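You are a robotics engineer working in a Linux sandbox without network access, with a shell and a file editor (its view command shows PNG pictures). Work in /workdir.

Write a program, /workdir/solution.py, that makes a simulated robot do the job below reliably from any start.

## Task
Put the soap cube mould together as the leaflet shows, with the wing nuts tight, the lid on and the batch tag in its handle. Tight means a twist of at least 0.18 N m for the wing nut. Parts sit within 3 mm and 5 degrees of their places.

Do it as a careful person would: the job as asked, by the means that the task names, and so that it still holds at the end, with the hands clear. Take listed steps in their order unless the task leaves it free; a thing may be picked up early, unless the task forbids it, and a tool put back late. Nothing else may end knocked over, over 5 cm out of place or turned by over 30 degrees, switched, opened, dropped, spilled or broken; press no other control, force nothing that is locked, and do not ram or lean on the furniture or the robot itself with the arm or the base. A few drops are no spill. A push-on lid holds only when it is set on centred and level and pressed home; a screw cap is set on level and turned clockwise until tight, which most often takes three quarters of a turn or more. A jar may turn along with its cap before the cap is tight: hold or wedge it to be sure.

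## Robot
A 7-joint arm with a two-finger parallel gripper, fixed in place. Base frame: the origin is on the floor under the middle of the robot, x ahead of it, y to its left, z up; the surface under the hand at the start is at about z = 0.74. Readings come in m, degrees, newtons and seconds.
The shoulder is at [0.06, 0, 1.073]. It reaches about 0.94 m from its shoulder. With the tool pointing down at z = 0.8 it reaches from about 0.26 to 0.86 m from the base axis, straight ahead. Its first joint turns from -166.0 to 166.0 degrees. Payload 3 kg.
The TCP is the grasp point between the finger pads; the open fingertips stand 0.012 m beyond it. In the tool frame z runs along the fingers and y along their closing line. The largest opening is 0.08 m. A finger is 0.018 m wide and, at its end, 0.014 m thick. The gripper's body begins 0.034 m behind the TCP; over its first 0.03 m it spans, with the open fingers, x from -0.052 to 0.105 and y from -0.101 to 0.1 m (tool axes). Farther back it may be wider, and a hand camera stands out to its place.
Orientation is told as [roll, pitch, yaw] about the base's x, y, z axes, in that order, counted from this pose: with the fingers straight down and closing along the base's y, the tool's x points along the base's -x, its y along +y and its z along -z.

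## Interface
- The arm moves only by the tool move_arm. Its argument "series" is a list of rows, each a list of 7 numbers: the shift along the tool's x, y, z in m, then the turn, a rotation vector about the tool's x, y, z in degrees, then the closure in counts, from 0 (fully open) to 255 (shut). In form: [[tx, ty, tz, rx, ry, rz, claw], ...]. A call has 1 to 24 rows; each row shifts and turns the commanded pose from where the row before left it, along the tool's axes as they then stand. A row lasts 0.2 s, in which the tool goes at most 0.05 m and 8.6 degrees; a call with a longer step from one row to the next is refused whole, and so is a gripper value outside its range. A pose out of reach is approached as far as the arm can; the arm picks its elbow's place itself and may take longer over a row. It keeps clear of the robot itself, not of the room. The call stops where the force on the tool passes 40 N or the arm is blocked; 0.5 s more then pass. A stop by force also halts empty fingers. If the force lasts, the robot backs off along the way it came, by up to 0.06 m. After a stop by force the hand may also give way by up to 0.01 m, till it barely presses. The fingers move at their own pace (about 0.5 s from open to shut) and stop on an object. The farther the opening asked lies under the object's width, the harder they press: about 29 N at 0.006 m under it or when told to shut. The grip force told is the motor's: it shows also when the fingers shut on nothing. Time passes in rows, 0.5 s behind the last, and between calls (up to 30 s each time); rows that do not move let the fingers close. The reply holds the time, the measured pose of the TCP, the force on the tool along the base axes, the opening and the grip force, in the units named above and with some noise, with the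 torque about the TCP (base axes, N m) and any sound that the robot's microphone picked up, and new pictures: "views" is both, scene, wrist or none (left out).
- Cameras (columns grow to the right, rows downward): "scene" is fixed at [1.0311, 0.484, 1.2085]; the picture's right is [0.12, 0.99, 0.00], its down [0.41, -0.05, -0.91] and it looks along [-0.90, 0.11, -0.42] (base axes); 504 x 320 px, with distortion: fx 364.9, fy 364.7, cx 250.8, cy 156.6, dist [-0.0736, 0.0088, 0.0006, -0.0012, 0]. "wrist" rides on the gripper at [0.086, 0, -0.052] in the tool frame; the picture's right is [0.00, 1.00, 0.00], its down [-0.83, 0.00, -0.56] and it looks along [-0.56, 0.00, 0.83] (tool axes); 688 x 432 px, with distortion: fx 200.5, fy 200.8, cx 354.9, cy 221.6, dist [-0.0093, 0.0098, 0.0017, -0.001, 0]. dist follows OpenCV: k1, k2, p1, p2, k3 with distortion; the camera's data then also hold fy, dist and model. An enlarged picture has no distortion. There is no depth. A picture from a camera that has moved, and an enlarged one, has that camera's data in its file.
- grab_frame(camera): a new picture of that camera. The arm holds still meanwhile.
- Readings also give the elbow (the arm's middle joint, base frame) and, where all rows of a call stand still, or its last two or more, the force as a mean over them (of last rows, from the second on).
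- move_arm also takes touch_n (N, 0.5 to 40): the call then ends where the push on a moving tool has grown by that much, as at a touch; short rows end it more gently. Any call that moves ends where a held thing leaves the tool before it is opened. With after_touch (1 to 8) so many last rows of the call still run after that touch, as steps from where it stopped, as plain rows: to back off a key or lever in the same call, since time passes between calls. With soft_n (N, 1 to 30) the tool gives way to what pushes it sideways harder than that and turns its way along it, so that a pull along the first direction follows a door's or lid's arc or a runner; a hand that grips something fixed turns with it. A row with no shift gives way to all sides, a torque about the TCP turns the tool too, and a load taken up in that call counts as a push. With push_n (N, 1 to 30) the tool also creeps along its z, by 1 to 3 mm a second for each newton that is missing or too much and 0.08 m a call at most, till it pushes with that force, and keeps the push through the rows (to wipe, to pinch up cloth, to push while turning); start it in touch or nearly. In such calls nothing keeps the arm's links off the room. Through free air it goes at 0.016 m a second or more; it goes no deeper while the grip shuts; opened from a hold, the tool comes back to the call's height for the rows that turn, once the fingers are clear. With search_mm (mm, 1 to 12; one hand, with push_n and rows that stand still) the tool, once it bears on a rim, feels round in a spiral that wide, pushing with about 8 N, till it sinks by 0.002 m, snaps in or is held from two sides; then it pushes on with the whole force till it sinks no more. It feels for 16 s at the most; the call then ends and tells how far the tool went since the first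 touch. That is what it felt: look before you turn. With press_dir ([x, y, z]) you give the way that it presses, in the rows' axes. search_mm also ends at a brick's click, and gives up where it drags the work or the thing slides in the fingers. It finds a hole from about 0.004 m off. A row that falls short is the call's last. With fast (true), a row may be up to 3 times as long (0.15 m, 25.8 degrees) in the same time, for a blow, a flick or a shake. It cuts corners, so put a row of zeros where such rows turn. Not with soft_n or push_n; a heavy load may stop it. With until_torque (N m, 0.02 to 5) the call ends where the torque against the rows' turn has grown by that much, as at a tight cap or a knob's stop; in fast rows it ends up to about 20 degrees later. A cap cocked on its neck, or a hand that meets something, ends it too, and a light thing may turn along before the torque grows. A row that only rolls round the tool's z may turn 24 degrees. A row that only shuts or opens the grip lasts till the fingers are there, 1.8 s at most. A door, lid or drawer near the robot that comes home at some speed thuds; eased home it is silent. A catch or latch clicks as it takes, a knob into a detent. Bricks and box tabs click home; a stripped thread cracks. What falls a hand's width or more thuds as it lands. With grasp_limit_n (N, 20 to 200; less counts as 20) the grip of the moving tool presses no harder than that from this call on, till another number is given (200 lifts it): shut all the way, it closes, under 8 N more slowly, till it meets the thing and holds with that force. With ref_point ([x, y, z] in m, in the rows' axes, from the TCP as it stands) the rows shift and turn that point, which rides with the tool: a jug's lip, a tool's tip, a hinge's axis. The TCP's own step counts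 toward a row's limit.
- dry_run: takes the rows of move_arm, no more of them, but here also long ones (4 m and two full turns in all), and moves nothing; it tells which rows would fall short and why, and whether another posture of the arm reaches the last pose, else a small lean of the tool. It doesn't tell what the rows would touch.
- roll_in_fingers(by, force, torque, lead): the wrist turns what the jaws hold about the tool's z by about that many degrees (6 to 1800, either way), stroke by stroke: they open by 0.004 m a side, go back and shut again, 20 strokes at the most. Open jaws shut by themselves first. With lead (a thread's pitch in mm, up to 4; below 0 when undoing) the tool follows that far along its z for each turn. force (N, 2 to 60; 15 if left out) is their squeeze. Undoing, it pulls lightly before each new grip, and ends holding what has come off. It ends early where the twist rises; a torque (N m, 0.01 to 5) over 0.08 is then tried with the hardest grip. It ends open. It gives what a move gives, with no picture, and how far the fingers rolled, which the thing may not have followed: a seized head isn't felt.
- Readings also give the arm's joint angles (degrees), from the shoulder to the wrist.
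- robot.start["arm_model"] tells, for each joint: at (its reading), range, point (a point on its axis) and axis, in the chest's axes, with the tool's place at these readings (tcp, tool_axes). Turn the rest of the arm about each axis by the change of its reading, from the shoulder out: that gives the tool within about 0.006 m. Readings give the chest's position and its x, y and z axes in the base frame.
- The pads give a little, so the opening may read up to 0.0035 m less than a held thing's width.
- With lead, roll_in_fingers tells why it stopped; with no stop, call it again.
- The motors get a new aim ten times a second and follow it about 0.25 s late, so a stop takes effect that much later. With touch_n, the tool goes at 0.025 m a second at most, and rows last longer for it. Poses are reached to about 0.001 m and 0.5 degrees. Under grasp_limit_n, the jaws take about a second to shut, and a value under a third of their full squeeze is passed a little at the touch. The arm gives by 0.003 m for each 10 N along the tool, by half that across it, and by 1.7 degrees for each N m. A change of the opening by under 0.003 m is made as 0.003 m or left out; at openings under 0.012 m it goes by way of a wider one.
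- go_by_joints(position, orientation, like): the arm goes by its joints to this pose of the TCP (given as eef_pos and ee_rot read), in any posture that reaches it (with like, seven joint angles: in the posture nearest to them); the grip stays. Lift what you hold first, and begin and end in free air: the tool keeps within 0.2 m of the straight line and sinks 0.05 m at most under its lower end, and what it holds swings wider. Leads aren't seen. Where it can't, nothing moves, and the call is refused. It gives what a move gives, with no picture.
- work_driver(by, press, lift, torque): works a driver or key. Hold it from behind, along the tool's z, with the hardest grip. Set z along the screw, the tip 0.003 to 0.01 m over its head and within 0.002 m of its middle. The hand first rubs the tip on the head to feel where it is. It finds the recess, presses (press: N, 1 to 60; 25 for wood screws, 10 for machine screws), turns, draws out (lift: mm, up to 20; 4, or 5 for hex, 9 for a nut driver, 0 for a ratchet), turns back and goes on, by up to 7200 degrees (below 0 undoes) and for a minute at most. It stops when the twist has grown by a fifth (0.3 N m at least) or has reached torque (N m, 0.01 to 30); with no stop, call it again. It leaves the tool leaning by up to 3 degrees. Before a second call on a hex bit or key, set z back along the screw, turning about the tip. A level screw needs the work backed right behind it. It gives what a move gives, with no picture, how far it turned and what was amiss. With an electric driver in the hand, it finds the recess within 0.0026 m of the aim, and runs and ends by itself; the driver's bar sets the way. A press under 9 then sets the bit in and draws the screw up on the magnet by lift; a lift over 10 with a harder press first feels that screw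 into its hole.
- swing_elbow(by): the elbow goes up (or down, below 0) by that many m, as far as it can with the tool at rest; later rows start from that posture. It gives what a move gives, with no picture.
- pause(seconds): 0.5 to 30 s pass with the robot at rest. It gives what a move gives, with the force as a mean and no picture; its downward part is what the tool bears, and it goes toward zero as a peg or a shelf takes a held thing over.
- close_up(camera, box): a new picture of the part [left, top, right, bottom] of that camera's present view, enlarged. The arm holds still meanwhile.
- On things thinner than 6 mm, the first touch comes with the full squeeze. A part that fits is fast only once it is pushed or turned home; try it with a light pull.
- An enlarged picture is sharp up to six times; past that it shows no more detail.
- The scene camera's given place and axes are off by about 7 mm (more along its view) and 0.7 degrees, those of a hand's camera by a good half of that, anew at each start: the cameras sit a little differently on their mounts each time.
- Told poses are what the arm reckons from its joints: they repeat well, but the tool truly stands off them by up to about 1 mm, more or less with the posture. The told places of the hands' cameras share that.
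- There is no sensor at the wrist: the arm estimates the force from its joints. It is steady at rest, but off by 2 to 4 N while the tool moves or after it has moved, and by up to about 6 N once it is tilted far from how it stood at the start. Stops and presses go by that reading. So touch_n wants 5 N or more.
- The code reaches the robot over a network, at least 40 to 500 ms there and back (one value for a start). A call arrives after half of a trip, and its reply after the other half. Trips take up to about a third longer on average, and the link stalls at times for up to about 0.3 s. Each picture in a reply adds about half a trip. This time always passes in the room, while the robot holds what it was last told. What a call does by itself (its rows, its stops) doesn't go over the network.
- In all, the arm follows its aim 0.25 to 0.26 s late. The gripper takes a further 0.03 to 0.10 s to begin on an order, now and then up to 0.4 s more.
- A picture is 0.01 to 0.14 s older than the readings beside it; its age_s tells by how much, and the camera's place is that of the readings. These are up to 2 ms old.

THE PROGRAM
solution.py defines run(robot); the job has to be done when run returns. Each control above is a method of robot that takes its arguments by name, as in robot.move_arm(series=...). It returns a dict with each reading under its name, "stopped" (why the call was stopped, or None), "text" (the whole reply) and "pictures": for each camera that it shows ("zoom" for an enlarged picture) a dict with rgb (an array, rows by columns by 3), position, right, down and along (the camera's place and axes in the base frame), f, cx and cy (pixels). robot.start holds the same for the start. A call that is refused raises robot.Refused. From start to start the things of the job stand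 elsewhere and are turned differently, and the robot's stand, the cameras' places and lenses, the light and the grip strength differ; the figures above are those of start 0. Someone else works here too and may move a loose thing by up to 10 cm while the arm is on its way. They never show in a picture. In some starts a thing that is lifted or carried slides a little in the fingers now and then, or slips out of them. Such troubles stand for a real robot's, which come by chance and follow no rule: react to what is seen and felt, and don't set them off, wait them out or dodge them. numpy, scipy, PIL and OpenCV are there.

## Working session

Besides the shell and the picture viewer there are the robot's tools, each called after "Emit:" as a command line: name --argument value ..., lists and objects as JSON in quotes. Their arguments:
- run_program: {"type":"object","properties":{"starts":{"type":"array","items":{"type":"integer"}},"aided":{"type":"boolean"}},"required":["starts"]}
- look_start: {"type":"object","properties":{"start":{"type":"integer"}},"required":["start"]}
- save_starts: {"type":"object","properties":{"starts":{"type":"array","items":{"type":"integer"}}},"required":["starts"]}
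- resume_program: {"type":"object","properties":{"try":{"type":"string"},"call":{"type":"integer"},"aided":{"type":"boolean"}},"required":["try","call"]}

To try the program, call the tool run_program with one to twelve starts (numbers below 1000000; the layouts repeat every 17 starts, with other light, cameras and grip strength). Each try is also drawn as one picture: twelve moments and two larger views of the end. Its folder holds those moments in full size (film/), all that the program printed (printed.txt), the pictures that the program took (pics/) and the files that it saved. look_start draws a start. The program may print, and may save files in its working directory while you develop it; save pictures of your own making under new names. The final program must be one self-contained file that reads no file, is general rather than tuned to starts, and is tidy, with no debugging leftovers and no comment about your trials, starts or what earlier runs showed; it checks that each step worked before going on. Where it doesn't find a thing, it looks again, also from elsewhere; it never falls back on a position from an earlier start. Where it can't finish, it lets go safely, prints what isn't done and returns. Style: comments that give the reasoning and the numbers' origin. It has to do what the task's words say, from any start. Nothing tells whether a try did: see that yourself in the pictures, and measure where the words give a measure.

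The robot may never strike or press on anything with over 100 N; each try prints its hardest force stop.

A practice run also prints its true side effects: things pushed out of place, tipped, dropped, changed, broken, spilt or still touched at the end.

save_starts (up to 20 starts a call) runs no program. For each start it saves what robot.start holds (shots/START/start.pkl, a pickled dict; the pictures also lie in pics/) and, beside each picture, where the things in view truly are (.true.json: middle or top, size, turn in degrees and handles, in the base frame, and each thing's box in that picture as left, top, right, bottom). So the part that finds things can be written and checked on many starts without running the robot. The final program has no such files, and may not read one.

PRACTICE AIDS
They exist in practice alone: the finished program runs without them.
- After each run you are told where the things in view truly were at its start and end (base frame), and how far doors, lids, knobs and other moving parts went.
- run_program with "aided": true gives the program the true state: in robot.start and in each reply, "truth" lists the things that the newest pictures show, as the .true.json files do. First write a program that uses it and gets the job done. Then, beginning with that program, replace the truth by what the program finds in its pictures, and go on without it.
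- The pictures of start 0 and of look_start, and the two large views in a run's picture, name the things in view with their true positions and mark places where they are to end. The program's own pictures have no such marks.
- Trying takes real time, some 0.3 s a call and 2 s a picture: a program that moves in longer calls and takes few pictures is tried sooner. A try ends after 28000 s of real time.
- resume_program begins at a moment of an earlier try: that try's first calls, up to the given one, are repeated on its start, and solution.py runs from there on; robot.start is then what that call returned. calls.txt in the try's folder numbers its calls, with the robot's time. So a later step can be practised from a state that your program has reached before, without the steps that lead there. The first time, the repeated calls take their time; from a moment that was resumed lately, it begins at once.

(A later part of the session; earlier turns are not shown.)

```bash
cd /workdir && cat src/a_head.py src/b_shapes.py src/c_vision.py
```

```text
"""Puts the soap cube mould together in the order of its leaflet.

The fits between the parts are about half a millimetre, finer than the cameras' told places and the
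arm's told pose. So every part is described by its edges (sizes measured on the kit), the hand camera
is calibrated on the mould's base, and before each insertion the held part and its seat are measured
in the same picture, where those errors cancel.

Lengths are in m and angles in degrees, except in the parts' drawings, which are in mm.
A pose is a 4 x 4 matrix in the robot's base frame.
"""
import contextlib
import functools
import itertools

import cv2
import numpy as np
from scipy import ndimage
from scipy.optimize import least_squares
from scipy.spatial import ConvexHull
from scipy.spatial.transform import Rotation

MM = 0.001
TABLE = 0.74  # the height of the table, as the task gives it


# ---------------------------------------------------------------------------------------- poses

def pose(position=(0, 0, 0), rotation=None):
    matrix = np.eye(4)
    matrix[:3, 3] = position
    if rotation is not None:
        matrix[:3, :3] = rotation
    return matrix


def shift(x=0.0, y=0.0, z=0.0):
    return pose((x, y, z))


def turn(axis, degrees):
    return pose(rotation=Rotation.from_euler(axis, degrees, degrees=True).as_matrix())


def inv(matrix):
    return np.linalg.inv(matrix)


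def from_step(step):
    """The pose of a step: three shifts and a rotation vector in degrees."""
    return pose(step[:3], Rotation.from_rotvec(step[3:], degrees=True).as_matrix())


def to_step(matrix):
    return np.r_[matrix[:3, 3], Rotation.from_matrix(matrix[:3, :3]).as_rotvec(degrees=True)]


def apply(matrix, points):
    return np.asarray(points) @ matrix[:3, :3].T + matrix[:3, 3]


def unit(vectors):
    return vectors / (np.linalg.norm(vectors, axis=-1, keepdims=True) + 1e-12)


def wrap(degrees, period=360):
    return (degrees + period / 2) % period - period / 2


def heading(vector):
    return np.degrees(np.arctan2(vector[1], vector[0]))


def yaw_of(matrix):
    return heading(matrix[:3, 0])


def tilt_of(matrix):
    return np.degrees(np.arccos(np.clip(matrix[2, 2], -1, 1)))


def standing(position, yaw):
    return pose(position) @ turn('z', yaw)


def upright(matrix):
    return standing(matrix[:3, 3], yaw_of(matrix))


def raised(matrix, height):
    return shift(z=height) @ matrix


def distance(a, b):
    return np.linalg.norm(a[:3, 3] - b[:3, 3])


DOWN = turn('y', 180)  # the tool's axes at roll = pitch = yaw = 0


# ------------------------------------------------------------------------------ the parts' drawings

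class Shape:
    """A thing as a camera sees it: pieces of edge, round rods, and convex solids that hide edges.

    It is drawn in mm, with the origin in the middle of its foot, x along it and z up.
    """
    FACES = 12  # every solid is padded to this many faces, so that all are tested in one array

    def __init__(self, name, size, piece=7.0):
        self.name, self.size, self.piece = name, np.array(size) * MM, piece
        self.points, self.reaches = np.zeros((0, 3)), np.zeros((0, 3))
        self.solids, self.rods = np.zeros((0, self.FACES, 4)), []

    def line(self, a, b):
        a, b = np.array(a, float), np.array(b, float)
        count = max(1, round(np.linalg.norm(b - a) / self.piece))
        along = (np.arange(count)[:, None] + 0.5) / count
        self._add(a + along * (b - a), np.tile(0.3 * (b - a) / count, (count, 1)))

    def loop(self, corners):
        for a, b in zip(corners, [*corners[1:], corners[0]]):
            self.line(a, b)

    def rectangle(self, half_x, half_y, z, y=0.0):
        self.loop([(i * half_x, y + j * half_y, z) for i, j in ((1, 1), (-1, 1), (-1, -1), (1, -1))])

    def ring(self, centre, radius, count=12):
        angle = (np.arange(count) + 0.5) * 2 * np.pi / count
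        spoke = radius * np.c_[np.cos(angle), np.sin(angle), 0 * angle]
        self._add(centre + spoke, 0.12 * np.cross((0, 0, 1), spoke))

    def solid(self, corners):
        # 0.15 mm undersize, so that a solid doesn't hide its own visible edges.
        faces = np.unique(ConvexHull(np.array(corners, float)).equations.round(5), axis=0)
        faces[:, 3] = (faces[:, 3] + 0.15) * MM
        self.solids = np.concatenate([self.solids, [np.resize(faces, (self.FACES, 4))]])

    def block(self, xs, ys, zs):
        self.solid(list(itertools.product(xs, ys, zs)))

    def prism(self, xs, ys, zs):
        """A block with all its edges."""
        self.block(xs, ys, zs)
        for a, b in itertools.combinations(itertools.product(xs, ys, zs), 2):
            if np.count_nonzero(np.subtract(a, b)) == 1:
                self.line(a, b)

    def box(self, half_x, half_y, low, high):
        self.prism((-half_x, half_x), (-half_y, half_y), (low, high))

    def rod(self, x, y, heights, radii):
        """An upright cylinder or cone: where its outline lies depends on the camera."""
        angles = np.arange(10) * np.pi / 5
        self.solid([(x + r * np.cos(a), y + r * np.sin(a), z) for z, r in zip(heights, radii) for a in angles])
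        count = max(2, round((heights[1] - heights[0]) / self.piece))
        for part in (np.arange(count) + 0.5) / count:
            z, radius = (np.interp(part, (0, 1), ends) for ends in (heights, radii))
            self.rods.append(np.array([x, y, z, radius, 0.3 * (heights[1] - heights[0]) / count]) * MM)

    def _add(self, points, reaches):
        self.points = np.r_[self.points, points * MM]
        self.reaches = np.r_[self.reaches, reaches * MM]

    def edges(self, eye):
        """The middles and half lengths of all pieces of edge, for a camera at `eye` (shape's frame)."""
        if not self.rods:
            return self.points, self.reaches
        rods = np.array(self.rods)
        side = unit(np.cross((0, 0, 1), eye - rods[:, :3])) * rods[:, 3:4]
        up = rods[:, 4:] * (0, 0, 1)
        return np.r_[self.points, rods[:, :3] + side, rods[:, :3] - side], np.r_[self.reaches, up, up]

    def corners(self):
        x, y, z = self.size
        return np.array(list(itertools.product((-x / 2, x / 2), (-y / 2, y / 2), (0, z))))


CROSS_X = (-61.1, -20.4, 20.4, 61.1)  # where the short dividers stand: five cells along the mould
CROSS_Y = (-20.5, 20.5)               # where the long dividers stand: three cells across it
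STUD_X, STUD_Y, STUD_TOP = 124.7, 70.0, 68.5
END_GROOVE_X = 106.2                  # the middle of the grooves that take the short walls
WALL_HEIGHT, BAR_HEIGHT, BASE_HEIGHT, LINER = 50.0, 10.0, 20.0, 0.7
DIVIDER_HEIGHT, RIB_HEIGHT, LID_HEIGHT, SLOT_DEPTH = 44.0, 6.0, 36.0, 13.8
HUB_HEIGHT, THROAT = 10.1, 4.0


def slot(x):
    """A divider's slot: 4 mm wide, with a 6.6 mm mouth. (mouth, side, side, mouth) along x."""
    return x - 3.3, x - 2, x + 2, x + 3.3


def teeth(half, cuts):
    """What is left between the cuts, each as (mouth, side, side, mouth) along x."""
    return np.r_[-half, -half, np.ravel(cuts), half, half].reshape(-1, 4)[:, [1, 0, 3, 2]]


def draw_wall(name, length, thickness, cuts, depth):
    """A wall with upright grooves in its -y face; they widen in their top 4 mm."""
    shape = Shape(name, (length, thickness, WALL_HEIGHT))
    half, back, top, throat = length / 2, thickness / 2, WALL_HEIGHT, WALL_HEIGHT - THROAT
    floor = depth - back
    shape.block((-half, half), (floor, back), (0, top))
    outline = [(half, back, top), (-half, back, top)]
    for mouth_0, side_0, side_1, mouth_1 in teeth(half, cuts):
        profile = ((side_0, 0), (side_0, throat), (mouth_0, top), (mouth_1, top), (side_1, throat), (side_1, 0))
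        shape.solid([(x, y, z) for x, z in profile for y in (-back, floor + 1)])
        outline += [(mouth_0, floor, top), (mouth_0, -back, top), (mouth_1, -back, top), (mouth_1, floor, top)]
        shape.line((side_0, -back, 0), (side_1, -back, 0))
        for side, mouth in ((side_0, mouth_0), (side_1, mouth_1)):
            shape.line((side, -back, 0), (side, -back, throat))
            shape.line((side, -back, throat), (mouth, -back, top))
            if side != mouth:
                shape.line((side, -back, throat), (side, floor, throat))
    shape.loop(outline)
    shape.line((-half, back, 0), (half, back, 0))
    for x in (-half, half):
        shape.line((x, back, 0), (x, back, top))
        shape.line((x, back, 0), (x, -back, 0))
    return shape


def draw_long_wall():
    wide = (98.3, 99.6, 112.75, 112.75)  # only its inner side has a lead-in
    shape = draw_wall('long wall', 276, 20, [[-x for x in wide[::-1]], *map(slot, CROSS_X), wide], 6.0)
    for x in (-STUD_X, STUD_X):
        shape.ring((x, 0, WALL_HEIGHT), 4.6)
    return shape


def draw_divider(name, length, crossings, slots_up):
    """A 3 mm plate, 44 mm high, slotted to half its height."""
    shape = Shape(name, (length, 3, 44))
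    half = length / 2
    spine, rim = (0, 44) if slots_up else (44, 0)
    throat = rim + (-3 if slots_up else 3)
    shape.block((-half, half), (-1.5, 1.5), (spine, 22))
    outline = [(half, spine), (-half, spine)]
    for mouth_0, side_0, side_1, mouth_1 in teeth(half, [slot(x) for x in crossings]):
        shape.block((mouth_0, mouth_1), (-1.5, 1.5), (spine, rim))
        outline += [(side_0, 22), (side_0, throat), (mouth_0, rim), (mouth_1, rim), (side_1, throat), (side_1, 22)]
    for y in (-1.5, 1.5):
        shape.loop([(x, y, z) for x, z in outline])
    for x, z in outline:
        if z == 44:
            shape.line((x, -1.5, z), (x, 1.5, z))
    return shape


def draw_plain(name, size, piece=7.0):
    shape = Shape(name, size, piece)
    shape.box(size[0] / 2, size[1] / 2, 0, size[2])
    return shape


def draw_bar():
    shape = draw_plain('clamp bar', (172, 35.8, BAR_HEIGHT))
    for x in (-STUD_Y, STUD_Y):
        shape.ring((x, 0, BAR_HEIGHT), 4.8)
    return shape


def draw_base():
    """Unlike the others it has its origin in its top face, on which the mould is built."""
    shape = Shape('base', (290, 180, STUD_TOP))
    shape.box(144.8, 89.8, -16.5, 0)
    shape.rectangle(100.15, 60.15, LINER)
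    for x, y in itertools.product((-STUD_X, STUD_X), (-STUD_Y, STUD_Y)):
        shape.rod(x, y, (0, STUD_TOP - 1), (4, 4))
        shape.ring((x, y, STUD_TOP), 3, 8)
    return shape


def draw_lid():
    """The pane is clear: it hides nothing, and the ribs under it show."""
    shape = Shape('lid', (209, 160, LID_HEIGHT))
    for z in (RIB_HEIGHT, RIB_HEIGHT + 4):
        shape.rectangle(104.5, 79.9, z)
    for y in (-53.4, 53.4):
        shape.rectangle(98.2, 4.9, RIB_HEIGHT, y)
    shape.box(46, 9.5, RIB_HEIGHT + 4, LID_HEIGHT)
    shape.rectangle(38, 2.65, LID_HEIGHT)
    return shape


def draw_nut():
    shape = Shape('wing nut', (33, 17, 19), piece=3.0)
    shape.rod(0, 0, (0, HUB_HEIGHT), (8.3, 7.5))
    for z, radius in ((0, 8.3), (HUB_HEIGHT, 7.5)):
        shape.ring((0, 0, z), radius, 16)
        shape.ring((0, 0, z), 4.25)
    wing = ((6.7, HUB_HEIGHT), (10.6, 19.0), (14.4, 19.0), (16.5, 14.4), (13.8, 6.2), (8.0, 3.2))
    for side in (-1, 1):
        shape.solid([(side * x, y, z) for x, z in wing for y in (-1.7, 1.7)])
        for (x0, z0), (x1, z1) in zip(wing, wing[1:]):
            shape.line((side * x1, -1.7, z1), (side * x1, 1.7, z1))
            for y in (-1.7, 1.7):
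                shape.line((side * x0, y, z0), (side * x1, y, z1))
    return shape


def draw_wrist():
    """All the room that the wrist may take, in the tool's frame: it is 120 mm thick and stands 88 mm off to any side."""
    shape = Shape('wrist', (0, 0, 0))
    shape.rod(0, 0, (-210, -147), (160, 112))
    shape.ring((0, 0, -147), 112, 24)
    return shape


WRIST = draw_wrist()
BASE = draw_base()
LONG_WALL = draw_long_wall()
SHORT_WALL = draw_wall('short wall', 129.7, 11.7, [slot(y) for y in CROSS_Y], 4.5)
LONG_DIVIDER = draw_divider('long divider', 207, CROSS_X, slots_up=True)
SHORT_DIVIDER = draw_divider('short divider', 130, CROSS_Y, slots_up=False)
BAR = draw_bar()
LID = draw_lid()
TAG = draw_plain('batch tag', (74, 2.2, 50), piece=5.0)
NUT = draw_nut()
RACK = Shape('rack', (0, 0, 0))  # only there to hide a plate's foot, with room for the plate to be off
RACK.block((-130, 130), (-30, 30), (-5, 12.5))


@functools.lru_cache
def draw_hand(opening):
    """The fingers, the body and the camera on its stalk, in the tool's frame; the opening is in mm."""
    shape = Shape('hand', (0, 0, 0))
    inner = opening / 2
    for side in (-1, 1):
        shape.prism((-9.3, 9.3), (side * inner, side * (inner + 14.5)), (-7, 12.3))
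        shape.solid([(x, side * (inner + y), z)
                     for x in (-11, 11) for y, z in ((8, -6), (15, -6), (27, -27), (27, -34), (10, -34))])
    shape.prism((-21, 21), (-101, 101), (-42, -34))
    shape.prism((-32, 32), (-101, 101), (-110, -42))
    shape.prism((-52, -32), (-25, 25), (-110, -45))
    shape.prism((32, 105), (-45, 45), (-90, -38))
    return shape


class Part:
    """A shape at a place. Of a part in the mould, `seat` is the place where it belongs."""

    def __init__(self, shape, place, seat=None):
        self.shape, self.place, self.seat = shape, place, seat

    def corners(self):
        return apply(self.place, self.shape.corners())

    def stands_over(self, point, margin):
        return np.all(np.abs(apply(inv(self.place), point)[:2]) < self.shape.size[:2] / 2 + margin)

    def solids(self):
        """The solids as faces (a, b, c, d); inside is where all of a solid's faces give less than zero."""
        return self.shape.solids @ inv(self.place)

    def gap_to(self, others):
        """About the least distance to the other parts."""
        def least(part, solids):
            points = apply(part.place, part.shape.points)
            depths = (points @ solids[..., :3].reshape(-1, 3).T).reshape(len(points), -1, Shape.FACES) + solids[..., 3]
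            return depths.max(axis=2).min()

        return min((min(least(self, other.solids()), least(other, self.solids())) for other in others), default=1.0)

# --------------------------------------------------------------------------- pictures and edge fits

def told_camera(picture):
    axes = np.array([picture['right'], picture['down'], picture['along']]).T
    return pose(picture['position'], Rotation.from_matrix(axes).as_matrix())


class View:
    """A picture with its camera's pose, the tool's pose at the time, and the hand's bulk in it."""

    def __init__(self, picture, camera, tool=None, opening=0.0):
        self.rgb = np.asarray(picture['rgb'], np.float32)
        self.focal = np.array([picture['f'], picture.get('fy', picture['f'])])
        self.centre = np.array([picture['cx'], picture['cy']])
        self.dist = picture.get('dist')
        self.extent = np.array(self.rgb.shape[1::-1])
        self.camera, self.tool = camera, tool
        self.hand = np.zeros((0, Shape.FACES, 4))
        if tool is not None:
            # 1 mm oversize, so that no edge of the hand is taken for a part's.
            solids = Part(draw_hand(round(opening / MM)), tool).solids() - (0, 0, 0, MM)
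            self.hand = solids[(solids @ camera[:, 3]).max(axis=1) > 0]

    @property
    def eye(self):
        return self.camera[:3, 3]

    def project(self, points):
        local = (np.asarray(points) - self.eye) @ self.camera[:3, :3]
        # What lies behind the camera is thrown far out of the picture.
        xy = np.where(local[..., 2:] > 0.005, local[..., :2] / np.maximum(local[..., 2:], 0.005), 9.0)
        if self.dist is not None:
            k1, k2, p1, p2 = self.dist[:4]
            x, y = xy[..., 0], xy[..., 1]
            r = np.minimum(x * x + y * y, 2.0 * np.sum((self.extent / 2 / self.focal) ** 2))
            gain = 1 + k1 * r + k2 * r * r
            xy = np.stack([x * gain + 2 * p1 * x * y + p2 * (r + 2 * x * x),
                           y * gain + 2 * p2 * x * y + p1 * (r + 2 * y * y)], -1)
        return xy * self.focal + self.centre

    def inside(self, pixels, margin=2):
        return np.all((pixels > margin) & (pixels < self.extent - 1 - margin), axis=-1)

    def sample(self, pixels):
        """Colours at a two-dimensional array of pixels."""
        return cv2.remap(self.rgb, pixels.astype(np.float32), None, cv2.INTER_LINEAR, borderMode=cv2.BORDER_REPLICATE)

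    def shows(self, pixels):
        """Which pixels lie in the picture and not on the hand, which is looked for at every fourth one."""
        grid = np.stack(np.meshgrid(*(np.arange(0, size + 4, 4) for size in self.extent)), axis=-1)
        rays = np.dstack([(grid - self.centre) / self.focal, np.ones(grid.shape[:2])])
        on_hand = self.hidden(apply(self.camera, rays.reshape(-1, 3)), self.hand).reshape(grid.shape[:2])
        column, row = np.moveaxis(np.rint(np.clip(pixels, 0, self.extent) / 4).astype(int), -1, 0)
        return self.inside(pixels) & ~ndimage.binary_dilation(on_hand)[row, column]

    def hidden(self, points, solids):
        """Which points have one of the solids between them and the camera."""
        if not len(solids):
            return np.zeros(len(points), bool)
        start = (solids[..., :3] @ self.eye + solids[..., 3]).astype(np.float32)
        rate = ((points - self.eye) @ solids[..., :3].reshape(-1, 3).T).astype(np.float32).reshape(-1, *start.shape)
        crossing = -start / np.where(np.abs(rate) < 1e-9, np.float32(1e-9), rate)
        enter = np.where(rate <= -1e-9, crossing, 0).max(axis=2)
        leave = np.where(rate > -1e-9, crossing, 1).min(axis=2)
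        return (np.maximum(enter, 0) < np.minimum(leave, 1)).any(axis=1)


class Edges:
    """The visible edge pieces of some parts in one view, and the colour steps found across each."""
    STEP = 0.5      # px between the samples of a profile
    FAINT = 0.012   # colour change per px, as a part of the brightness, that is just told from grain

    def __init__(self, view, parts, others, reach):
        self.view = view
        points, reaches, owners, crosswise = [], [], [], []
        for index, part in enumerate(parts):
            middles, halves = part.shape.edges(apply(inv(part.place), view.eye))
            points.append(apply(part.place, middles))
            reaches.append(halves @ part.place[:3, :3].T)
            owners.append(np.full(len(middles), index))
            crosswise.append(np.abs(unit(halves)[:, 0]) < 0.7)
        points, reaches, owners, crosswise = (np.concatenate(each) for each in (points, reaches, owners, crosswise))
        pixels = view.project(points)
        along = view.project(points + reaches) - pixels
        keep = view.inside(pixels, 4) & (np.linalg.norm(along, axis=1) > 0.25)
        solids = np.concatenate([view.hand, *(part.solids() for part in [*parts, *others])])
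        keep[keep] = ~view.hidden(points[keep], solids)
        self.points, self.pixels, self.owners, along = points[keep], pixels[keep], owners[keep], along[keep]
        self.normals, self.crosswise = unit(along[:, ::-1] * (1, -1)), crosswise[keep]
        self.pixel_size = np.linalg.norm(self.points - view.eye, axis=1) / view.focal[0]
        if keep.any():
            self._find_steps(along, min(60, 3 + reach / self.pixel_size.min()))

    def _find_steps(self, along, span):
        count = int(span / self.STEP) + 4
        self.offsets = np.arange(-count, count + 1) * self.STEP
        across = self.pixels[:, None] + self.offsets[:, None] * self.normals[:, None]
        profile = np.mean([self.view.sample(across + part * along[:, None]) for part in np.linspace(-1, 1, 5)], axis=0)
        slope = np.linalg.norm(ndimage.gaussian_filter1d(profile, 1.4, axis=1, order=1), axis=2) / self.STEP
        contrast = slope / (np.linalg.norm(profile, axis=2) + 40)
        before, after = np.roll(slope, 1, axis=1), np.roll(slope, -1, axis=1)
        peak = (slope > before) & (slope >= after) & (contrast > 0.5 * self.FAINT) & self.view.inside(across)
        peak[:, [0, -1]] = False
        # A parabola through three samples places each step to about a twentieth of a pixel.
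        self.steps = self.offsets + 0.5 * self.STEP * (before - after) / np.minimum(before - 2 * slope + after, -1e-6)
        self.strength = np.where(peak, contrast ** 2 / (contrast ** 2 + (2 * self.FAINT) ** 2), 0)

    def jacobian(self, pivot):
        """How many px each piece moves across itself for a step (m, degrees) made in the pivot's frame."""
        local = apply(inv(pivot), self.points)
        moves = [np.tile(axis, (len(local), 1)) for axis in np.eye(3)]
        moves += [np.cross(axis, local) * np.pi / 180 for axis in np.eye(3)]
        tiny = 1e-5
        return np.stack([np.sum((self.view.project(self.points + tiny * move @ pivot[:3, :3].T) - self.pixels)
                                * self.normals, axis=1) / tiny for move in moves], axis=1)

    def votes(self, steps, jacobian, blur):
        """For each step, the sum of the strengths found where it would move the pieces."""
        moving = np.any(jacobian, axis=1)
        width = np.maximum(0.7, blur / self.pixel_size[moving, None]) / self.STEP
        strength, table = self.strength[moving], self.strength[moving]
        for k in range(1, min(int(2.5 * width.max(initial=0)) + 1, len(self.offsets))):
            weight = np.exp(-0.5 * (k / width) ** 2)
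            table[:, k:] = np.maximum(table[:, k:], weight * strength[:, :-k])
            table[:, :-k] = np.maximum(table[:, :-k], weight * strength[:, k:])
        moved = steps @ jacobian[moving].T.astype(np.float32)
        index = np.clip(np.rint((moved - self.offsets[0]) / self.STEP).astype(np.int32), 0, len(self.offsets) - 1)
        return table[np.arange(len(table)), index].sum(axis=-1)

    def match(self, moved, width):
        """The best step near each expected move: its distance from there (px) and its weight."""
        gaps = self.steps - moved[:, None]
        weights = self.strength * np.exp(-0.5 * np.minimum(gaps / np.reshape(width, (-1, 1)), 20) ** 2)
        rows, best = np.arange(len(moved)), weights.argmax(axis=1)
        return np.where(weights[rows, best] > 0, gaps[rows, best], 0), weights[rows, best]


class Freedom:
    """A way in which some parts may be off together, in all views or in just one.

    `spread` is how far (m, degrees, along and about the pivot's axes) they may be expected to be off;
    a zero holds that direction. `search` is how far to try every pose first, which keeps a row of like
    edges from catching the fit.
    """

    def __init__(self, parts, spread, search=None, pivot=None, view=None):
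        self.parts, self.view, self.search = parts, view, search
        self.pivot = parts[0].place if pivot is None else pivot
        self.spread = np.maximum(spread, 1e-7)
        self.step = np.zeros(6)

    @property
    def motion(self):
        return self.pivot @ from_step(self.step) @ inv(self.pivot)

    def moves(self, part, view):
        return part in self.parts and self.view in (None, view)


class Fit:
    """Moves parts by their freedoms until their edges lie on the colour steps in the views.

    The freedoms are searched in their order; `others` only hide edges.
    """

    def __init__(self, views, freedoms, others=()):
        self.views, self.freedoms, self.others = views, freedoms, others
        self.parts = list(dict.fromkeys(part for freedom in freedoms for part in freedom.parts))
        self.owners, self.weights, self.crosswise = np.zeros(0, int), np.zeros(0), np.zeros(0, bool)
        for freedom in freedoms:
            if freedom.search is not None:
                self._search(freedom)
        for slack in (0.8 * MM, 0.25 * MM):
            self._settle(slack)

    def place_of(self, part, view=None):
        place = part.place
        for freedom in reversed(self.freedoms):
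            if freedom.moves(part, view):
                place = freedom.motion @ place
        return place

    def found(self, parts):
        """How many visible edge pieces of these parts were found, and how many there are."""
        mine = np.isin(self.owners, [self.parts.index(part) for part in parts])
        return self.weights[mine].sum(), mine.sum()

    def support_of(self, parts):
        """The share of their visible edges that was found, 0 to 1; a handful of edges proves nothing."""
        found, count = self.found(parts)
        return found / max(count, 20)

    @property
    def place(self):
        return self.place_of(self.parts[0])

    @property
    def support(self):
        return self.support_of(self.parts)

    @property
    def cross_support(self):
        """The support of the edges across a part. Its long edges fit as well when it is shifted along them."""
        return self.weights[self.crosswise].sum() / max(self.crosswise.sum(), 4)

    def _edges(self, reach, freedoms):
        """For each view: the edges, and how they move with these freedoms."""
        for view in self.views:
            edges = Edges(view, [Part(part.shape, self.place_of(part, view)) for part in self.parts], self.others, reach)
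            if len(edges.points):
                moved = (np.array([freedom.moves(part, view) for part in self.parts]) for freedom in freedoms)
                yield edges, np.hstack([edges.jacobian(freedom.motion @ freedom.pivot) * mask[edges.owners, None]
                                        for freedom, mask in zip(freedoms, moved)])

    def _search(self, freedom):
        arm = max(np.linalg.norm(part.shape.size[:2]) / 2 for part in freedom.parts) * np.pi / 180
        lengths = np.array(freedom.search) * (1, 1, 1, arm, arm, arm)
        # A grid of some 4000 poses, evenly spaced in what they move the edges by.
        pitch = max(0.3 * MM, (np.prod(2 * lengths[lengths > 0]) / 4000) ** (1 / np.count_nonzero(lengths)))
        axes = [np.linspace(-far, far, 2 * int(np.ceil(length / pitch)) + 1) for far, length in zip(freedom.search, lengths)]
        grid = np.stack(np.meshgrid(*axes), -1).reshape(-1, 6).astype(np.float32)
        votes = -0.5 * np.sum((grid / freedom.spread) ** 2, axis=1)
        for edges, jacobian in self._edges(np.linalg.norm(lengths), [freedom]):
            votes += edges.votes(grid, jacobian, 0.6 * pitch)
        freedom.step = grid[np.argmax(votes)].astype(float)

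    def _settle(self, slack):
        found = list(self._edges(3 * slack, self.freedoms))
        if not found:
            return
        steps = np.concatenate([freedom.step for freedom in self.freedoms])
        prior = np.diag(np.concatenate([freedom.spread for freedom in self.freedoms]) ** -2.0)
        change = np.zeros_like(steps)
        for narrowing in (1.5, 1.0, 1.0, 0.8, 0.7, 0.7):
            normal, pull = prior.copy(), -prior @ (steps + change)
            for edges, jacobian in found:
                gaps, weights = edges.match(jacobian @ change, narrowing * np.hypot(0.8, slack / edges.pixel_size))
                # A step is placed to 0.4 px and drawn to 0.1 mm; neighbours share their errors, hence the 4.
                weights = weights / (4 * (0.4 ** 2 + (0.1 * MM / edges.pixel_size) ** 2))
                normal += (jacobian.T * weights) @ jacobian
                pull += (jacobian.T * weights) @ gaps
            change += np.linalg.solve(normal, pull)
        for freedom, step, doubt in zip(self.freedoms, change.reshape(-1, 6), np.diag(np.linalg.inv(normal)).reshape(-1, 6)):
            freedom.step, freedom.doubt = to_step(from_step(freedom.step) @ from_step(step)), np.sqrt(doubt)
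        self.owners = np.concatenate([edges.owners for edges, _ in found])
        self.crosswise = np.concatenate([edges.crosswise for edges, _ in found])
        self.weights = np.concatenate([edges.match(jacobian @ change, np.hypot(1.0, 0.4 * MM / edges.pixel_size))[1]
                                       for edges, jacobian in found])


def fit_part(part, views, spread, search=None, others=()):
    return Fit(views, [Freedom([part], spread, search)], others)


def calibrate(views, base, mount):
    """The hand camera's true pose on the tool and the base's pose, from views of the base."""
    sightings = []
    for view in views:
        fit = fit_part(Part(BASE, base), [view], (0.01, 0.01, 0.01, 1, 1, 2), (0.01, 0.01, 0.008, 0, 0, 1.5))
        fit = fit_part(Part(BASE, fit.place), [view], (0.005, 0.005, 0.005, 1, 1, 1), (0.002, 0.002, 0, 0.6, 0.6, 0))
        if fit.support > 0.5:
            sightings.append((view.tool, inv(view.camera) @ fit.place))
    if len(sightings) < 4:
        raise Trouble('the base was not seen well enough')

    def misfits(steps):
        # The arm stands about 0.5 mm and 0.1 degree off its told pose; the camera 4 mm and 0.4 degree off its own.
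        place, camera = base @ from_step(steps[:6]), mount @ from_step(steps[6:])
        offsets = [to_step(inv(tool) @ place @ inv(seen) @ inv(camera)) for tool, seen in sightings]
        return np.r_[np.ravel(offsets / np.repeat((0.5 * MM, 0.1), 3)), steps[6:] / np.repeat((4 * MM, 0.4), 3)]

    result = least_squares(misfits, np.zeros(12), x_scale=np.tile(np.repeat((MM, 0.1), 3), 2), loss='soft_l1')
    dbg('  mount', mmdeg(result.x[6:]), 'base', (base @ from_step(result.x[:6]))[:3, 3] * 1e3, 'tilt', tilt_of(base @ from_step(result.x[:6])), 'rms', np.std(result.fun), np.abs(result.fun).max())
    return base @ from_step(result.x[:6]), mount @ from_step(result.x[6:])
```

```bash
cd /workdir && cat src/d_arm.py src/e_find.py
```

```text
# ---------------------------------------------------------------------------------------- the arm

class Trouble(Exception):
    """A step that didn't work."""


def tool_pose(position, yaw):
    """The tool pointing straight down; its hand camera then looks along `yaw`."""
    return standing(position, yaw) @ DOWN


def tool_yaw(tool):
    return yaw_of(tool @ DOWN)


class Arm:
    """Motion in the base frame, and the cameras' pictures as views."""
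    ROW_SHIFT, ROW_TURN = 0.045, 8.0  # a little under what a row may do
    WIDEST = 0.08
    # From the arm's model: shoulder to wrist at full stretch, wrist to the last axis, and along that to the TCP.
    STRETCH, WRIST_OFFSET, HAND_LENGTH = 0.7194, 0.088, 0.207
    EASY_SPARE = 0.15  # the spare reach about midway between the robot's body and full stretch
    # A held wall hangs 50 mm under the TCP and a move by joints may sink 50 mm; the studs are 97 mm high.
    TRAVEL_HEIGHT = TABLE + 0.21

    def __init__(self, robot):
        self.robot, self.claw, self.load = robot, 0, None
        self.barred = []  # poses to which the arm found no way
        self._read(robot.start)
        self.aim = self.tool  # the commanded pose, from which the rows count
        self.model = {name: np.array(entry) for name, entry in robot.start['arm_model'].items()
                      if name in ('at', 'range', 'point', 'axis', 'tcp', 'tool_axes')}
        self.chest = pose(robot.start['chest position'], np.array(robot.start['chest axes']).T)
        self.shoulder = apply(self.chest, self.model['point'][0])
        self.wrist_range = self.model['range'][6]
        self.lenses = robot.start['pictures']
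        self.told_mount = inv(self.tool) @ told_camera(self.lenses['wrist'])
        # The hand camera in the tool's frame and the scene camera in the base frame; both are calibrated later.
        self.mount, self.room_camera = self.told_mount, told_camera(self.lenses['scene'])

    def _read(self, reply):
        self.tool = pose(reply['eef_pos'], Rotation.from_euler('xyz', reply['ee_rot'], degrees=True).as_matrix()) @ DOWN
        self.force, self.torque = np.array(reply['wrist_force']), np.array(reply['wrist_torque'])
        self.opening, self.joints = reply['gripper_width'], np.array(reply['joint angles'])
        self.reply = reply
        stopped = reply['stopped'] or ('a row fell short' if 'out of reach' in reply['text'] else None)
        if stopped:
            dbg('   stopped:', stopped[:70], self.force, self.torque, self.opening * 1e3)
            self.aim = self.tool
        return stopped

    def call(self, control, **arguments):
        try:
            return getattr(self.robot, control)(**arguments)
        except self.robot.Refused as refusal:
            raise Trouble(f'{control} was refused: {refusal}') from None

    # What the arm can reach

    def spare_reach(self, tool):
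        """How far the arm is from its full stretch; below zero the pose is out of reach."""
        to_last_joint = tool[:3, 3] - self.HAND_LENGTH * tool[:3, 2] - self.shoulder
        along = to_last_joint @ tool[:3, 2]
        across = np.sqrt(to_last_joint @ to_last_joint - along ** 2)
        return self.STRETCH - np.hypot(along, across - self.WRIST_OFFSET)

    def bearing(self, point):
        return heading(point - self.shoulder)

    def wrist_angle(self, tool):
        """The last joint's angle with the elbow straight up, within the turn that centres on its range."""
        middle = np.mean(self.wrist_range)
        return middle + wrap(self.bearing(tool[:3, 3]) - tool_yaw(tool) - middle)

    def wrist_room(self, tool):
        """Degrees that the last joint has left to its nearer stop."""
        angle = self.wrist_angle(tool)
        return min(angle - self.wrist_range[0], self.wrist_range[1] - angle)

    def tool_at(self, joints):
        model, chain = self.model, self.chest
        turns = Rotation.from_rotvec(unit(model['axis']) * (joints - model['at'])[:, None], degrees=True).as_matrix()
        for point, rotation in zip(model['point'], turns):
            chain = chain @ pose(point - rotation @ point, rotation)
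        return chain @ pose(model['tcp'], model['tool_axes'].T)

    def posture(self, tool):
        """Joint angles with the elbow up that suit a pose; None if there are none.

        A tool that leans far can need the forearm turned over, and all joints then keep 15 degrees off their stops.
        """
        usual = np.array([self.bearing(tool[:3, 3]), 25, 0, 105, 0, 50, self.wrist_angle(tool)])
        if tilt_of(tool @ DOWN) < 28:
            return usual if self.wrist_room(tool) > 6 else None
        low, high = (self.model['range'] + (15, -15)).T
        low[2], high[2] = -50, 50  # the third joint lays the elbow over

        def misfits(joints):
            return np.r_[to_step(inv(tool) @ self.tool_at(joints)) / np.repeat((MM, 0.2), 3), joints[2] / 100]

        for twist in (0, 130, -130):
            start = usual + (0, 0, 0, 0, twist, 0, -twist)
            start[6] = low[6] + (start[6] - low[6]) % 360
            result = least_squares(misfits, np.clip(start, low + 1, high - 1), bounds=(low, high), max_nfev=30)
            if np.abs(result.fun[:6]).max() < 1:
                return result.x
        return None

    def reaches(self, tool):
        """The arm stops 0.6 mm short of full stretch, and a closer look can move a part by 2 mm."""
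        barred = any(np.linalg.norm((tool - other)[:2, 3]) < 0.06 and abs(wrap(tool_yaw(tool) - tool_yaw(other))) < 60
                     for other in self.barred)
        return not barred and self.spare_reach(tool) > 2.5 * MM and self.posture(tool) is not None

    def within_reach(self, tool):
        """The pose, drawn in towards the shoulder as far as that is needed."""
        inward = turn('z', self.bearing(tool[:3, 3]))[:3, 0] * -MM
        while self.spare_reach(tool) < 2 * MM:
            tool = shift(*inward) @ tool
        return tool

    def overhead(self, tool):
        return self.within_reach(raised(tool, max(0.0, self.TRAVEL_HEIGHT - tool[2, 3])))

    # Motion

    def fly(self, target, like):
        """A move through free air, by the joints.

        The mast on the robot's stand can be in the way of the usual posture; then any will do. Where none
        does, later plans keep off that pose.
        """
        orientation = Rotation.from_matrix((target @ DOWN)[:3, :3]).as_euler('xyz', degrees=True)
        for posture in ({'like': [float(angle) for angle in like]}, {}):
            with contextlib.suppress(Trouble):
                reply = self.call('go_by_joints', position=target[:3, 3].tolist(), orientation=orientation.tolist(), **posture)
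                self.aim = target
                return self._read(reply)
        self.barred.append(target)
        raise Trouble('the arm found no way to a pose')

    def rows(self, steps, **options):
        """Runs steps that count in the tool's own frame. Returns why the arm stopped, if it did."""
        for first in range(0, len(steps), 24):
            batch = steps[first:first + 24]
            reply = self.call('move_arm', series=[[*map(float, step), self.claw] for step in batch], **options)
            for step in batch:
                self.aim = self.aim @ from_step(step)
            stopped = self._read(reply)
            if stopped:
                return stopped
        return None

    def follow(self, path, rest=0, **options):
        """One row for each pose. Rows of rest at the end let the arm settle from 0.7 mm to 0.3 mm."""
        steps = [to_step(inv(a) @ b) for a, b in zip([self.aim, *path], path)]
        return self.rows(steps + [np.zeros(6)] * rest, **options)

    def move(self, *targets, speed=0.15, **options):
        """Straight moves from one target to the next."""
        path = [self.aim]
        for target in targets:
            start, whole = path[-1], to_step(inv(path[-1]) @ target)
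            count = int(max(1, np.ceil(np.linalg.norm(whole[:3]) / min(self.ROW_SHIFT, 0.2 * speed)),
                            np.ceil(np.linalg.norm(whole[3:]) / self.ROW_TURN)))
            path += [start @ from_step(whole * (k + 1) / count) for k in range(count)]
        return self.follow(path[1:], **options)

    def roll(self, degrees, pace=23.5, rest=0, **options):
        """Turns about the tool's own axis, clockwise from above, by `pace` degrees a row at the most."""
        count = int(np.ceil(abs(degrees) / pace))
        return self.rows([np.r_[np.zeros(5), degrees / count]] * count + [np.zeros(6)] * rest, **options)

    def rise(self):
        if self.aim[2, 3] < self.TRAVEL_HEIGHT - 0.005:
            return self.move(self.overhead(self.aim))
        return None

    def travel(self, target, then=None):
        """Up, across and down to a pose in free air, in a posture that suits the pose that is to follow."""
        like = self.posture(target if then is None else then)
        if like is None:
            raise Trouble('the wrist has no room for a pose')
        stopped = self.rise() or self.fly(self.overhead(target), like) or self.move(target, rest=1)
        if stopped:
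            raise Trouble(f'the arm was stopped on its way: {stopped}')

    def jaws(self, opening, **options):
        self.claw = int(np.clip(round(255 * (1 - opening / self.WIDEST)), 0, 255))
        self.rows([np.zeros(6)], **options)

    def grip(self, opening):
        """Shuts the jaws, and keeps in mind where the load came from and how wide they were."""
        self.jaws(0)
        self.load = self.aim, opening

    def release(self):
        _, opening = self.load
        self.load = None
        self.jaws(opening)

    def holds(self, width):
        """The pads give, so the opening may read 3.5 mm under the width."""
        return max(width - 3.5 * MM, 0.5 * MM) < self.opening < width + 2 * MM

    # Pictures

    def _picture(self, name, camera, points):
        """A picture, enlarged as far as it still shows these points (six times at the most)."""
        whole = View(self.lenses[name], camera)
        pixels = np.clip(whole.project(points), 0, whole.extent)
        low, high = pixels.min(axis=0), pixels.max(axis=0)
        half = whole.extent / 2 * np.clip(np.max((high - low + 12) / whole.extent), 1 / 6, 1)
        middle = np.clip((low + high) / 2, half, whole.extent - half)
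        return self.call('close_up', camera=name, box=np.r_[middle - half, middle + half].tolist())['pictures']['zoom']

    def look(self, points):
        picture = self._picture('wrist', self.tool @ self.mount, points)
        tool = told_camera(picture) @ inv(self.told_mount)
        return View(picture, tool @ self.mount, tool, self.opening)

    def look_from_room(self, points):
        return View(self._picture('scene', self.room_camera, points), self.room_camera, self.tool, self.opening)

    def viewpoint(self, point, yaw, away, lean=0.0, slant=20.0):
        """The tool's pose from which the hand camera sees a point `slant` degrees ahead of straight down."""
        tool = turn('z', yaw) @ turn('y', lean) @ DOWN
        sight = (turn('z', yaw) @ turn('y', -slant))[:3, :3] @ (0, 0, -away)
        return self.within_reach(shift(*(point - sight - tool[:3, :3] @ self.mount[:3, 3])) @ tool)


# ------------------------------------------------------------------------------ finding the things

# The colours of faces that point up, against the white of the base's liner, as the logarithms of
# red / green, blue / green and green. Light and shade change the first two by about 0.04 only.
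TONES = {BASE: (0.42, -0.29, -0.73), LONG_WALL: (0.1, -0.19, -0.06), SHORT_WALL: (0.1, -0.19, -0.06),
         LONG_DIVIDER: (0, 0, 0), SHORT_DIVIDER: (-0.36, 0.34, -0.5), BAR: (0.19, -0.08, -1.0),
         LID: (0.44, -0.27, -0.9), TAG: (0.1, -0.6, -0.04)}
# The height of each part's top face, and a line along it that has the part's colour: (half length, y), all in mm.
TOP_FACES = {BASE: (0, 100, 75), LONG_WALL: (50, 110, 0), SHORT_WALL: (50, 60, 0), LONG_DIVIDER: (44, 100, 0),
             SHORT_DIVIDER: (44, 60, 0), BAR: (10, 55, 0), LID: (LID_HEIGHT, 42, 6), TAG: (50, 34, 0)}


class LevelMap:
    """Views laid onto one level plane. What lies in that plane falls on the same spot in all of them."""
    PITCH = 2 * MM

    def __init__(self, views, frame, half_size):
        self.corner = frame @ shift(*np.negative(half_size))
        x, y = np.meshgrid(*(np.arange(-half, half, self.PITCH) for half in half_size))
        self.points = apply(frame, np.stack([x, y, 0 * x], axis=-1))
        self.colours, weights, edges = [], [], []
        for view in views:
            pixels = view.project(self.points)
            colours = view.sample(pixels)
            # The sixth power leaves each spot to the two or three views that are nearest to it.
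            weights.append(view.shows(pixels) / np.sum((self.points - view.eye) ** 2, axis=-1) ** 3)
            # An edge is kept as its doubled direction, which is the same for dark to light and light to dark.
            down, across = np.gradient(colours, axis=(0, 1))
            doubled = np.sum((across + 1j * down) ** 2, axis=-1) / (np.linalg.norm(colours, axis=-1) + 40) ** 2
            edges.append(doubled / (np.abs(doubled) + 0.04 ** 2))
            self.colours.append(colours)
        self.weights = np.array(weights) / (np.sum(weights, axis=0) + 1e-9)
        self.edges = np.sum(self.weights * edges, axis=0)

    def likeness(self, tone, white, tolerance=0.1):
        """How like this colour each spot is, 0 to 1."""
        red, green, blue = np.moveaxis(np.log((np.array(self.colours) + 2) / white), -1, 0)
        misfit = ((red - green - tone[0]) ** 2 + (blue - green - tone[1]) ** 2) / tolerance ** 2 + ((green - tone[2]) / 0.5) ** 2
        return np.sum(self.weights * np.exp(-0.5 * misfit), axis=0).astype(np.float32)

    def outside(self, likeness):
        """How far each spot lies outside the outline of the largest patch of a colour."""
        patches, _ = ndimage.label(ndimage.uniform_filter(likeness, 5) > 0.4)
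        if not patches.any():
            raise Trouble('the table was not seen')
        outline = ConvexHull(self.points[patches == 1 + np.argmax(np.bincount(patches.ravel())[1:])][:, :2]).equations
        return np.max(self.points[..., :2] @ outline[:, :2].T + outline[:, 2], axis=-1)

    def mean_over(self, chart, points, values):
        """For each spot: the mean of the chart at these points around it, each times its value."""
        cells = np.rint(points[:, 1::-1] / self.PITCH).astype(int)
        half = np.abs(cells).max(axis=0)
        kernel = np.zeros(2 * half + 1, np.float32)
        np.add.at(kernel, tuple((cells + half).T), values / len(cells))
        return cv2.filter2D(chart, -1, kernel, borderType=cv2.BORDER_CONSTANT)

    def guesses(self, shape, white, tolerance=0.1):
        """Places for a part whose top face lies in this plane, the likeliest first."""
        level, half_length, y = np.array(TOP_FACES[shape]) * MM
        on_top = (np.abs(shape.points[:, 2] - level) < MM) & (shape.reaches[:, 2] == 0)
        outline, along = shape.points[on_top], shape.reaches[on_top]
        # An edge's colour step lies across it, hence the minus.
        facing = -np.cos(2 * np.arctan2(along[:, 1], along[:, 0]))
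        inside = np.array(list(itertools.product(np.linspace(-half_length, half_length, 15), (-y, y), [0])))
        likeness = self.likeness(TONES[shape], white, tolerance)
        # The ends of the face move by 3 mm from one yaw to the next.
        yaws = np.linspace(0, 180, 2 * int(np.pi / 2 * np.abs(outline[:, 0]).max() / (3 * MM)), endpoint=False)
        best, best_yaw = np.zeros(likeness.shape), np.zeros(likeness.shape)
        for yaw in yaws:
            edges = np.real(self.edges * np.exp(-2j * np.radians(yaw))).astype(np.float32)
            score = (self.mean_over(edges, apply(turn('z', yaw), outline), facing)
                     * self.mean_over(likeness, apply(turn('z', yaw), inside), 1.0))
            best_yaw[score > best] = yaw
            best = np.maximum(best, score)
        while best.max() > 0.04:
            spot = np.unravel_index(np.argmax(best), best.shape)
            place = standing(self.points[spot] - (0, 0, level), yaw_of(self.corner) + best_yaw[spot])
            yield place
            best[np.all(np.abs(apply(inv(place), self.points)[..., :2]) < (half_length / 2, 0.012), axis=-1)] = 0


def nearest_views(views, place, count):
    showing = [view for view in views if view.inside(view.project(place[:3, 3]))]
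    return sorted(showing, key=lambda view: np.linalg.norm(view.eye - place[:3, 3]))[:count]


def fit_standing(part, views, others):
    """Fits a part that stands on the table. A wall's grooves tell which way round it is; a plate leans in its rack."""
    spread = (0.005, 0.005, 0.7 * MM, 3 if part.shape in RACKED else 0.2, 0.3, 1.5)
    ways = BOTH_WAYS if part.shape in (LONG_WALL, SHORT_WALL) else BOTH_WAYS[:1]
    others = [*others, Part(RACK, part.place)] if part.shape in RACKED else others
    fits = (fit_part(Part(part.shape, part.place @ way), views, spread, (0.009, 0.009, 0, 0, 0, 2), others) for way in ways)
    return max(fits, key=lambda fit: fit.support)


def find_parts(shape, views, floor, half_size, white, known):
    """The parts of a shape that stand on this floor (a pose) and in no known part, the clearest first."""
    chart, known = LevelMap(views, raised(floor, TOP_FACES[shape][0] * MM), half_size), list(known)
    for place in itertools.islice(chart.guesses(shape, white), 10):
        if Part(shape, place).gap_to(known) > -MM:
            fit = fit_standing(Part(shape, place), nearest_views(views, place, 2), known)
            if fit.support > 0.6:
                known.append(Part(shape, upright(fit.place)))
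                yield known[-1]


MAT_THICKNESS, REST_HEIGHT, RACK_HEIGHT = 9 * MM, 8 * MM, 12 * MM
STEEL, MAT, TABLE_TOP = (0, 0, -0.5), (-0.24, -0.04, -0.8), (0.18, -0.28, -0.4)
NUT_MIDDLE = shift(z=9 * MM)
NUT_HULL = NUT.points[ConvexHull(NUT.points).vertices]


class Ground:
    """What a round of views shows of the table: its heights, the bare spots of the mat, and where nuts may be."""

    def __init__(self, views, floor, half_size, white, known):
        chart = LevelMap(views, floor, half_size)
        mat, table = (chart.likeness(tone, white, 0.07) for tone in (MAT, TABLE_TOP))
        ground = np.maximum(mat, table)
        # What isn't the colour of the ground there is taken for a rack, except along the blurred rims.
        off_table, off_mat = chart.outside(ground), chart.outside(mat)
        covered = (ndimage.median_filter(np.where(off_mat < -0.008, mat, ground), 5) < 0.3) & (off_table < -0.008)
        heights = np.select([off_table > 0.003, covered, off_mat > 0.003], [-1, RACK_HEIGHT, -MAT_THICKNESS])
        self.chart, self.heights = chart, ndimage.maximum_filter(heights, 7)
        # A bare spot has 20 mm of mat all round; its room is how far the nearest higher thing is.
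        bare, room = (ndimage.distance_transform_edt(level)[::8, ::8] * chart.PITCH for level in (self.heights == 0, self.heights <= 0))
        self.bare, self.room = chart.points[::8, ::8][bare > 0.02], room[bare > 0.02]
        # A nut is a small grey patch with mat or table all round it, rather than part of a large thing.
        ring = np.array([turn('z', angle)[:3, 0] * 0.026 for angle in range(0, 360, 10)])
        score = ndimage.gaussian_filter(chart.likeness(STEEL, white, 0.07), 5 * MM / chart.PITCH)
        score *= chart.mean_over(ground, ring, 1.0) ** 2 * np.where(ndimage.grey_opening(heights, 30) > 0, 0.3, 1)
        self.spots = []
        while score.max() > 0.06:
            spot = chart.points[np.unravel_index(np.argmax(score), score.shape)]
            hidden = any(view.hidden(spot[None], np.concatenate([view.hand, *map(Part.solids, known)]))
                         for view in nearest_views(views, pose(spot), 1))
            if not hidden and not any(part.stands_over(spot, 0.004) for part in known):
                self.spots.append(spot)
            score[np.linalg.norm(chart.points - spot, axis=-1) < 0.018] = 0

    def headroom(self, points):
        """How far the points stay over the ground, at the least."""
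        cells = np.rint(apply(inv(self.chart.corner), points)[:, 1::-1] / self.chart.PITCH).astype(int)
        return np.min(points[:, 2] - self.chart.corner[2, 3] - self.heights[tuple(np.clip(cells, 0, np.subtract(self.heights.shape, 1)).T)])


def nut_turns(pitch):
    """All the ways that a nut may lie, about `pitch` degrees apart."""
    for tilt in np.linspace(0, 180, round(180 / pitch) + 1):
        for side in np.linspace(0, 360, max(1, round(360 / pitch * np.sin(np.radians(tilt)))), endpoint=False):
            for spin in np.arange(0, 180, pitch):
                yield turn('z', side) @ turn('y', tilt) @ turn('z', spin)


def fit_nut(views, spot, levels, others):
    """A nut near this spot, however it lies, with its lowest point at one of these levels.

    Every way of lying gets votes from the edges in the views; the best few are then fitted.
    """
    slides = np.array(list(itertools.product(*[np.linspace(-0.012, 0.012, 15)] * 2, np.array(levels) - levels[0])))
    charts = []
    for view in views:
        per_mm = view.focal[0] * MM / np.linalg.norm(spot - view.eye)
        down, across = np.gradient(cv2.GaussianBlur(view.rgb, None, 0.3 * per_mm), axis=(0, 1))
        doubled = np.sum((across + 1j * down) ** 2, axis=-1) * (per_mm / (np.linalg.norm(view.rgb, axis=-1) + 40)) ** 2
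        edges = ndimage.gaussian_filter(doubled / (np.abs(doubled) + 0.08 ** 2), 0.5 * per_mm).astype(np.complex64)
        charts.append((view, edges, np.rint(view.project(spot + slides) - view.project(spot)).astype(int)))
    ranked = []
    for way in nut_turns(13):
        place = shift(*(spot - apply(way, NUT_MIDDLE[:3, 3]))) @ way
        place = raised(place, levels[0] - apply(place, NUT_HULL)[:, 2].min())
        votes = np.zeros(len(slides))
        for view, edges, offsets in charts:
            middles, halves = NUT.edges(apply(inv(place), view.eye))
            pixels = view.project(apply(place, middles))
            along = (view.project(apply(place, middles + halves)) - pixels) @ (1, 1j)
            seen = ~view.hidden(apply(place, middles), Part(NUT, place).solids())
            column, row = np.clip(np.rint(pixels[seen]).astype(int) + offsets[:, None], 0, view.extent - 1).T
            # A piece that finds no edge counts against the way, or the one with the most pieces would win.
            votes += np.real(-np.conj(along[seen] ** 2) / np.abs(along[seen] ** 2 + 1e-9) @ edges[row, column]) - 0.2 * seen.sum()
        ranked.append((votes.max(), shift(*slides[np.argmax(votes)]) @ place))
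    ranked.sort(key=lambda entry: -entry[0])
    fits = [refit_nut(place, views, others) for _, place in ranked[:12]]
    return max(fits, key=lambda fit: fit.found(fit.parts)[0] - 0.35 * fit.found(fit.parts)[1])


def refit_nut(place, views, others):
    for _ in range(2):
        fit = Fit(views, [Freedom([Part(NUT, place)], (0.002, 0.002, 0.002, 8, 8, 8), pivot=place @ NUT_MIDDLE)], others)
        place = fit.place
    return fit
```

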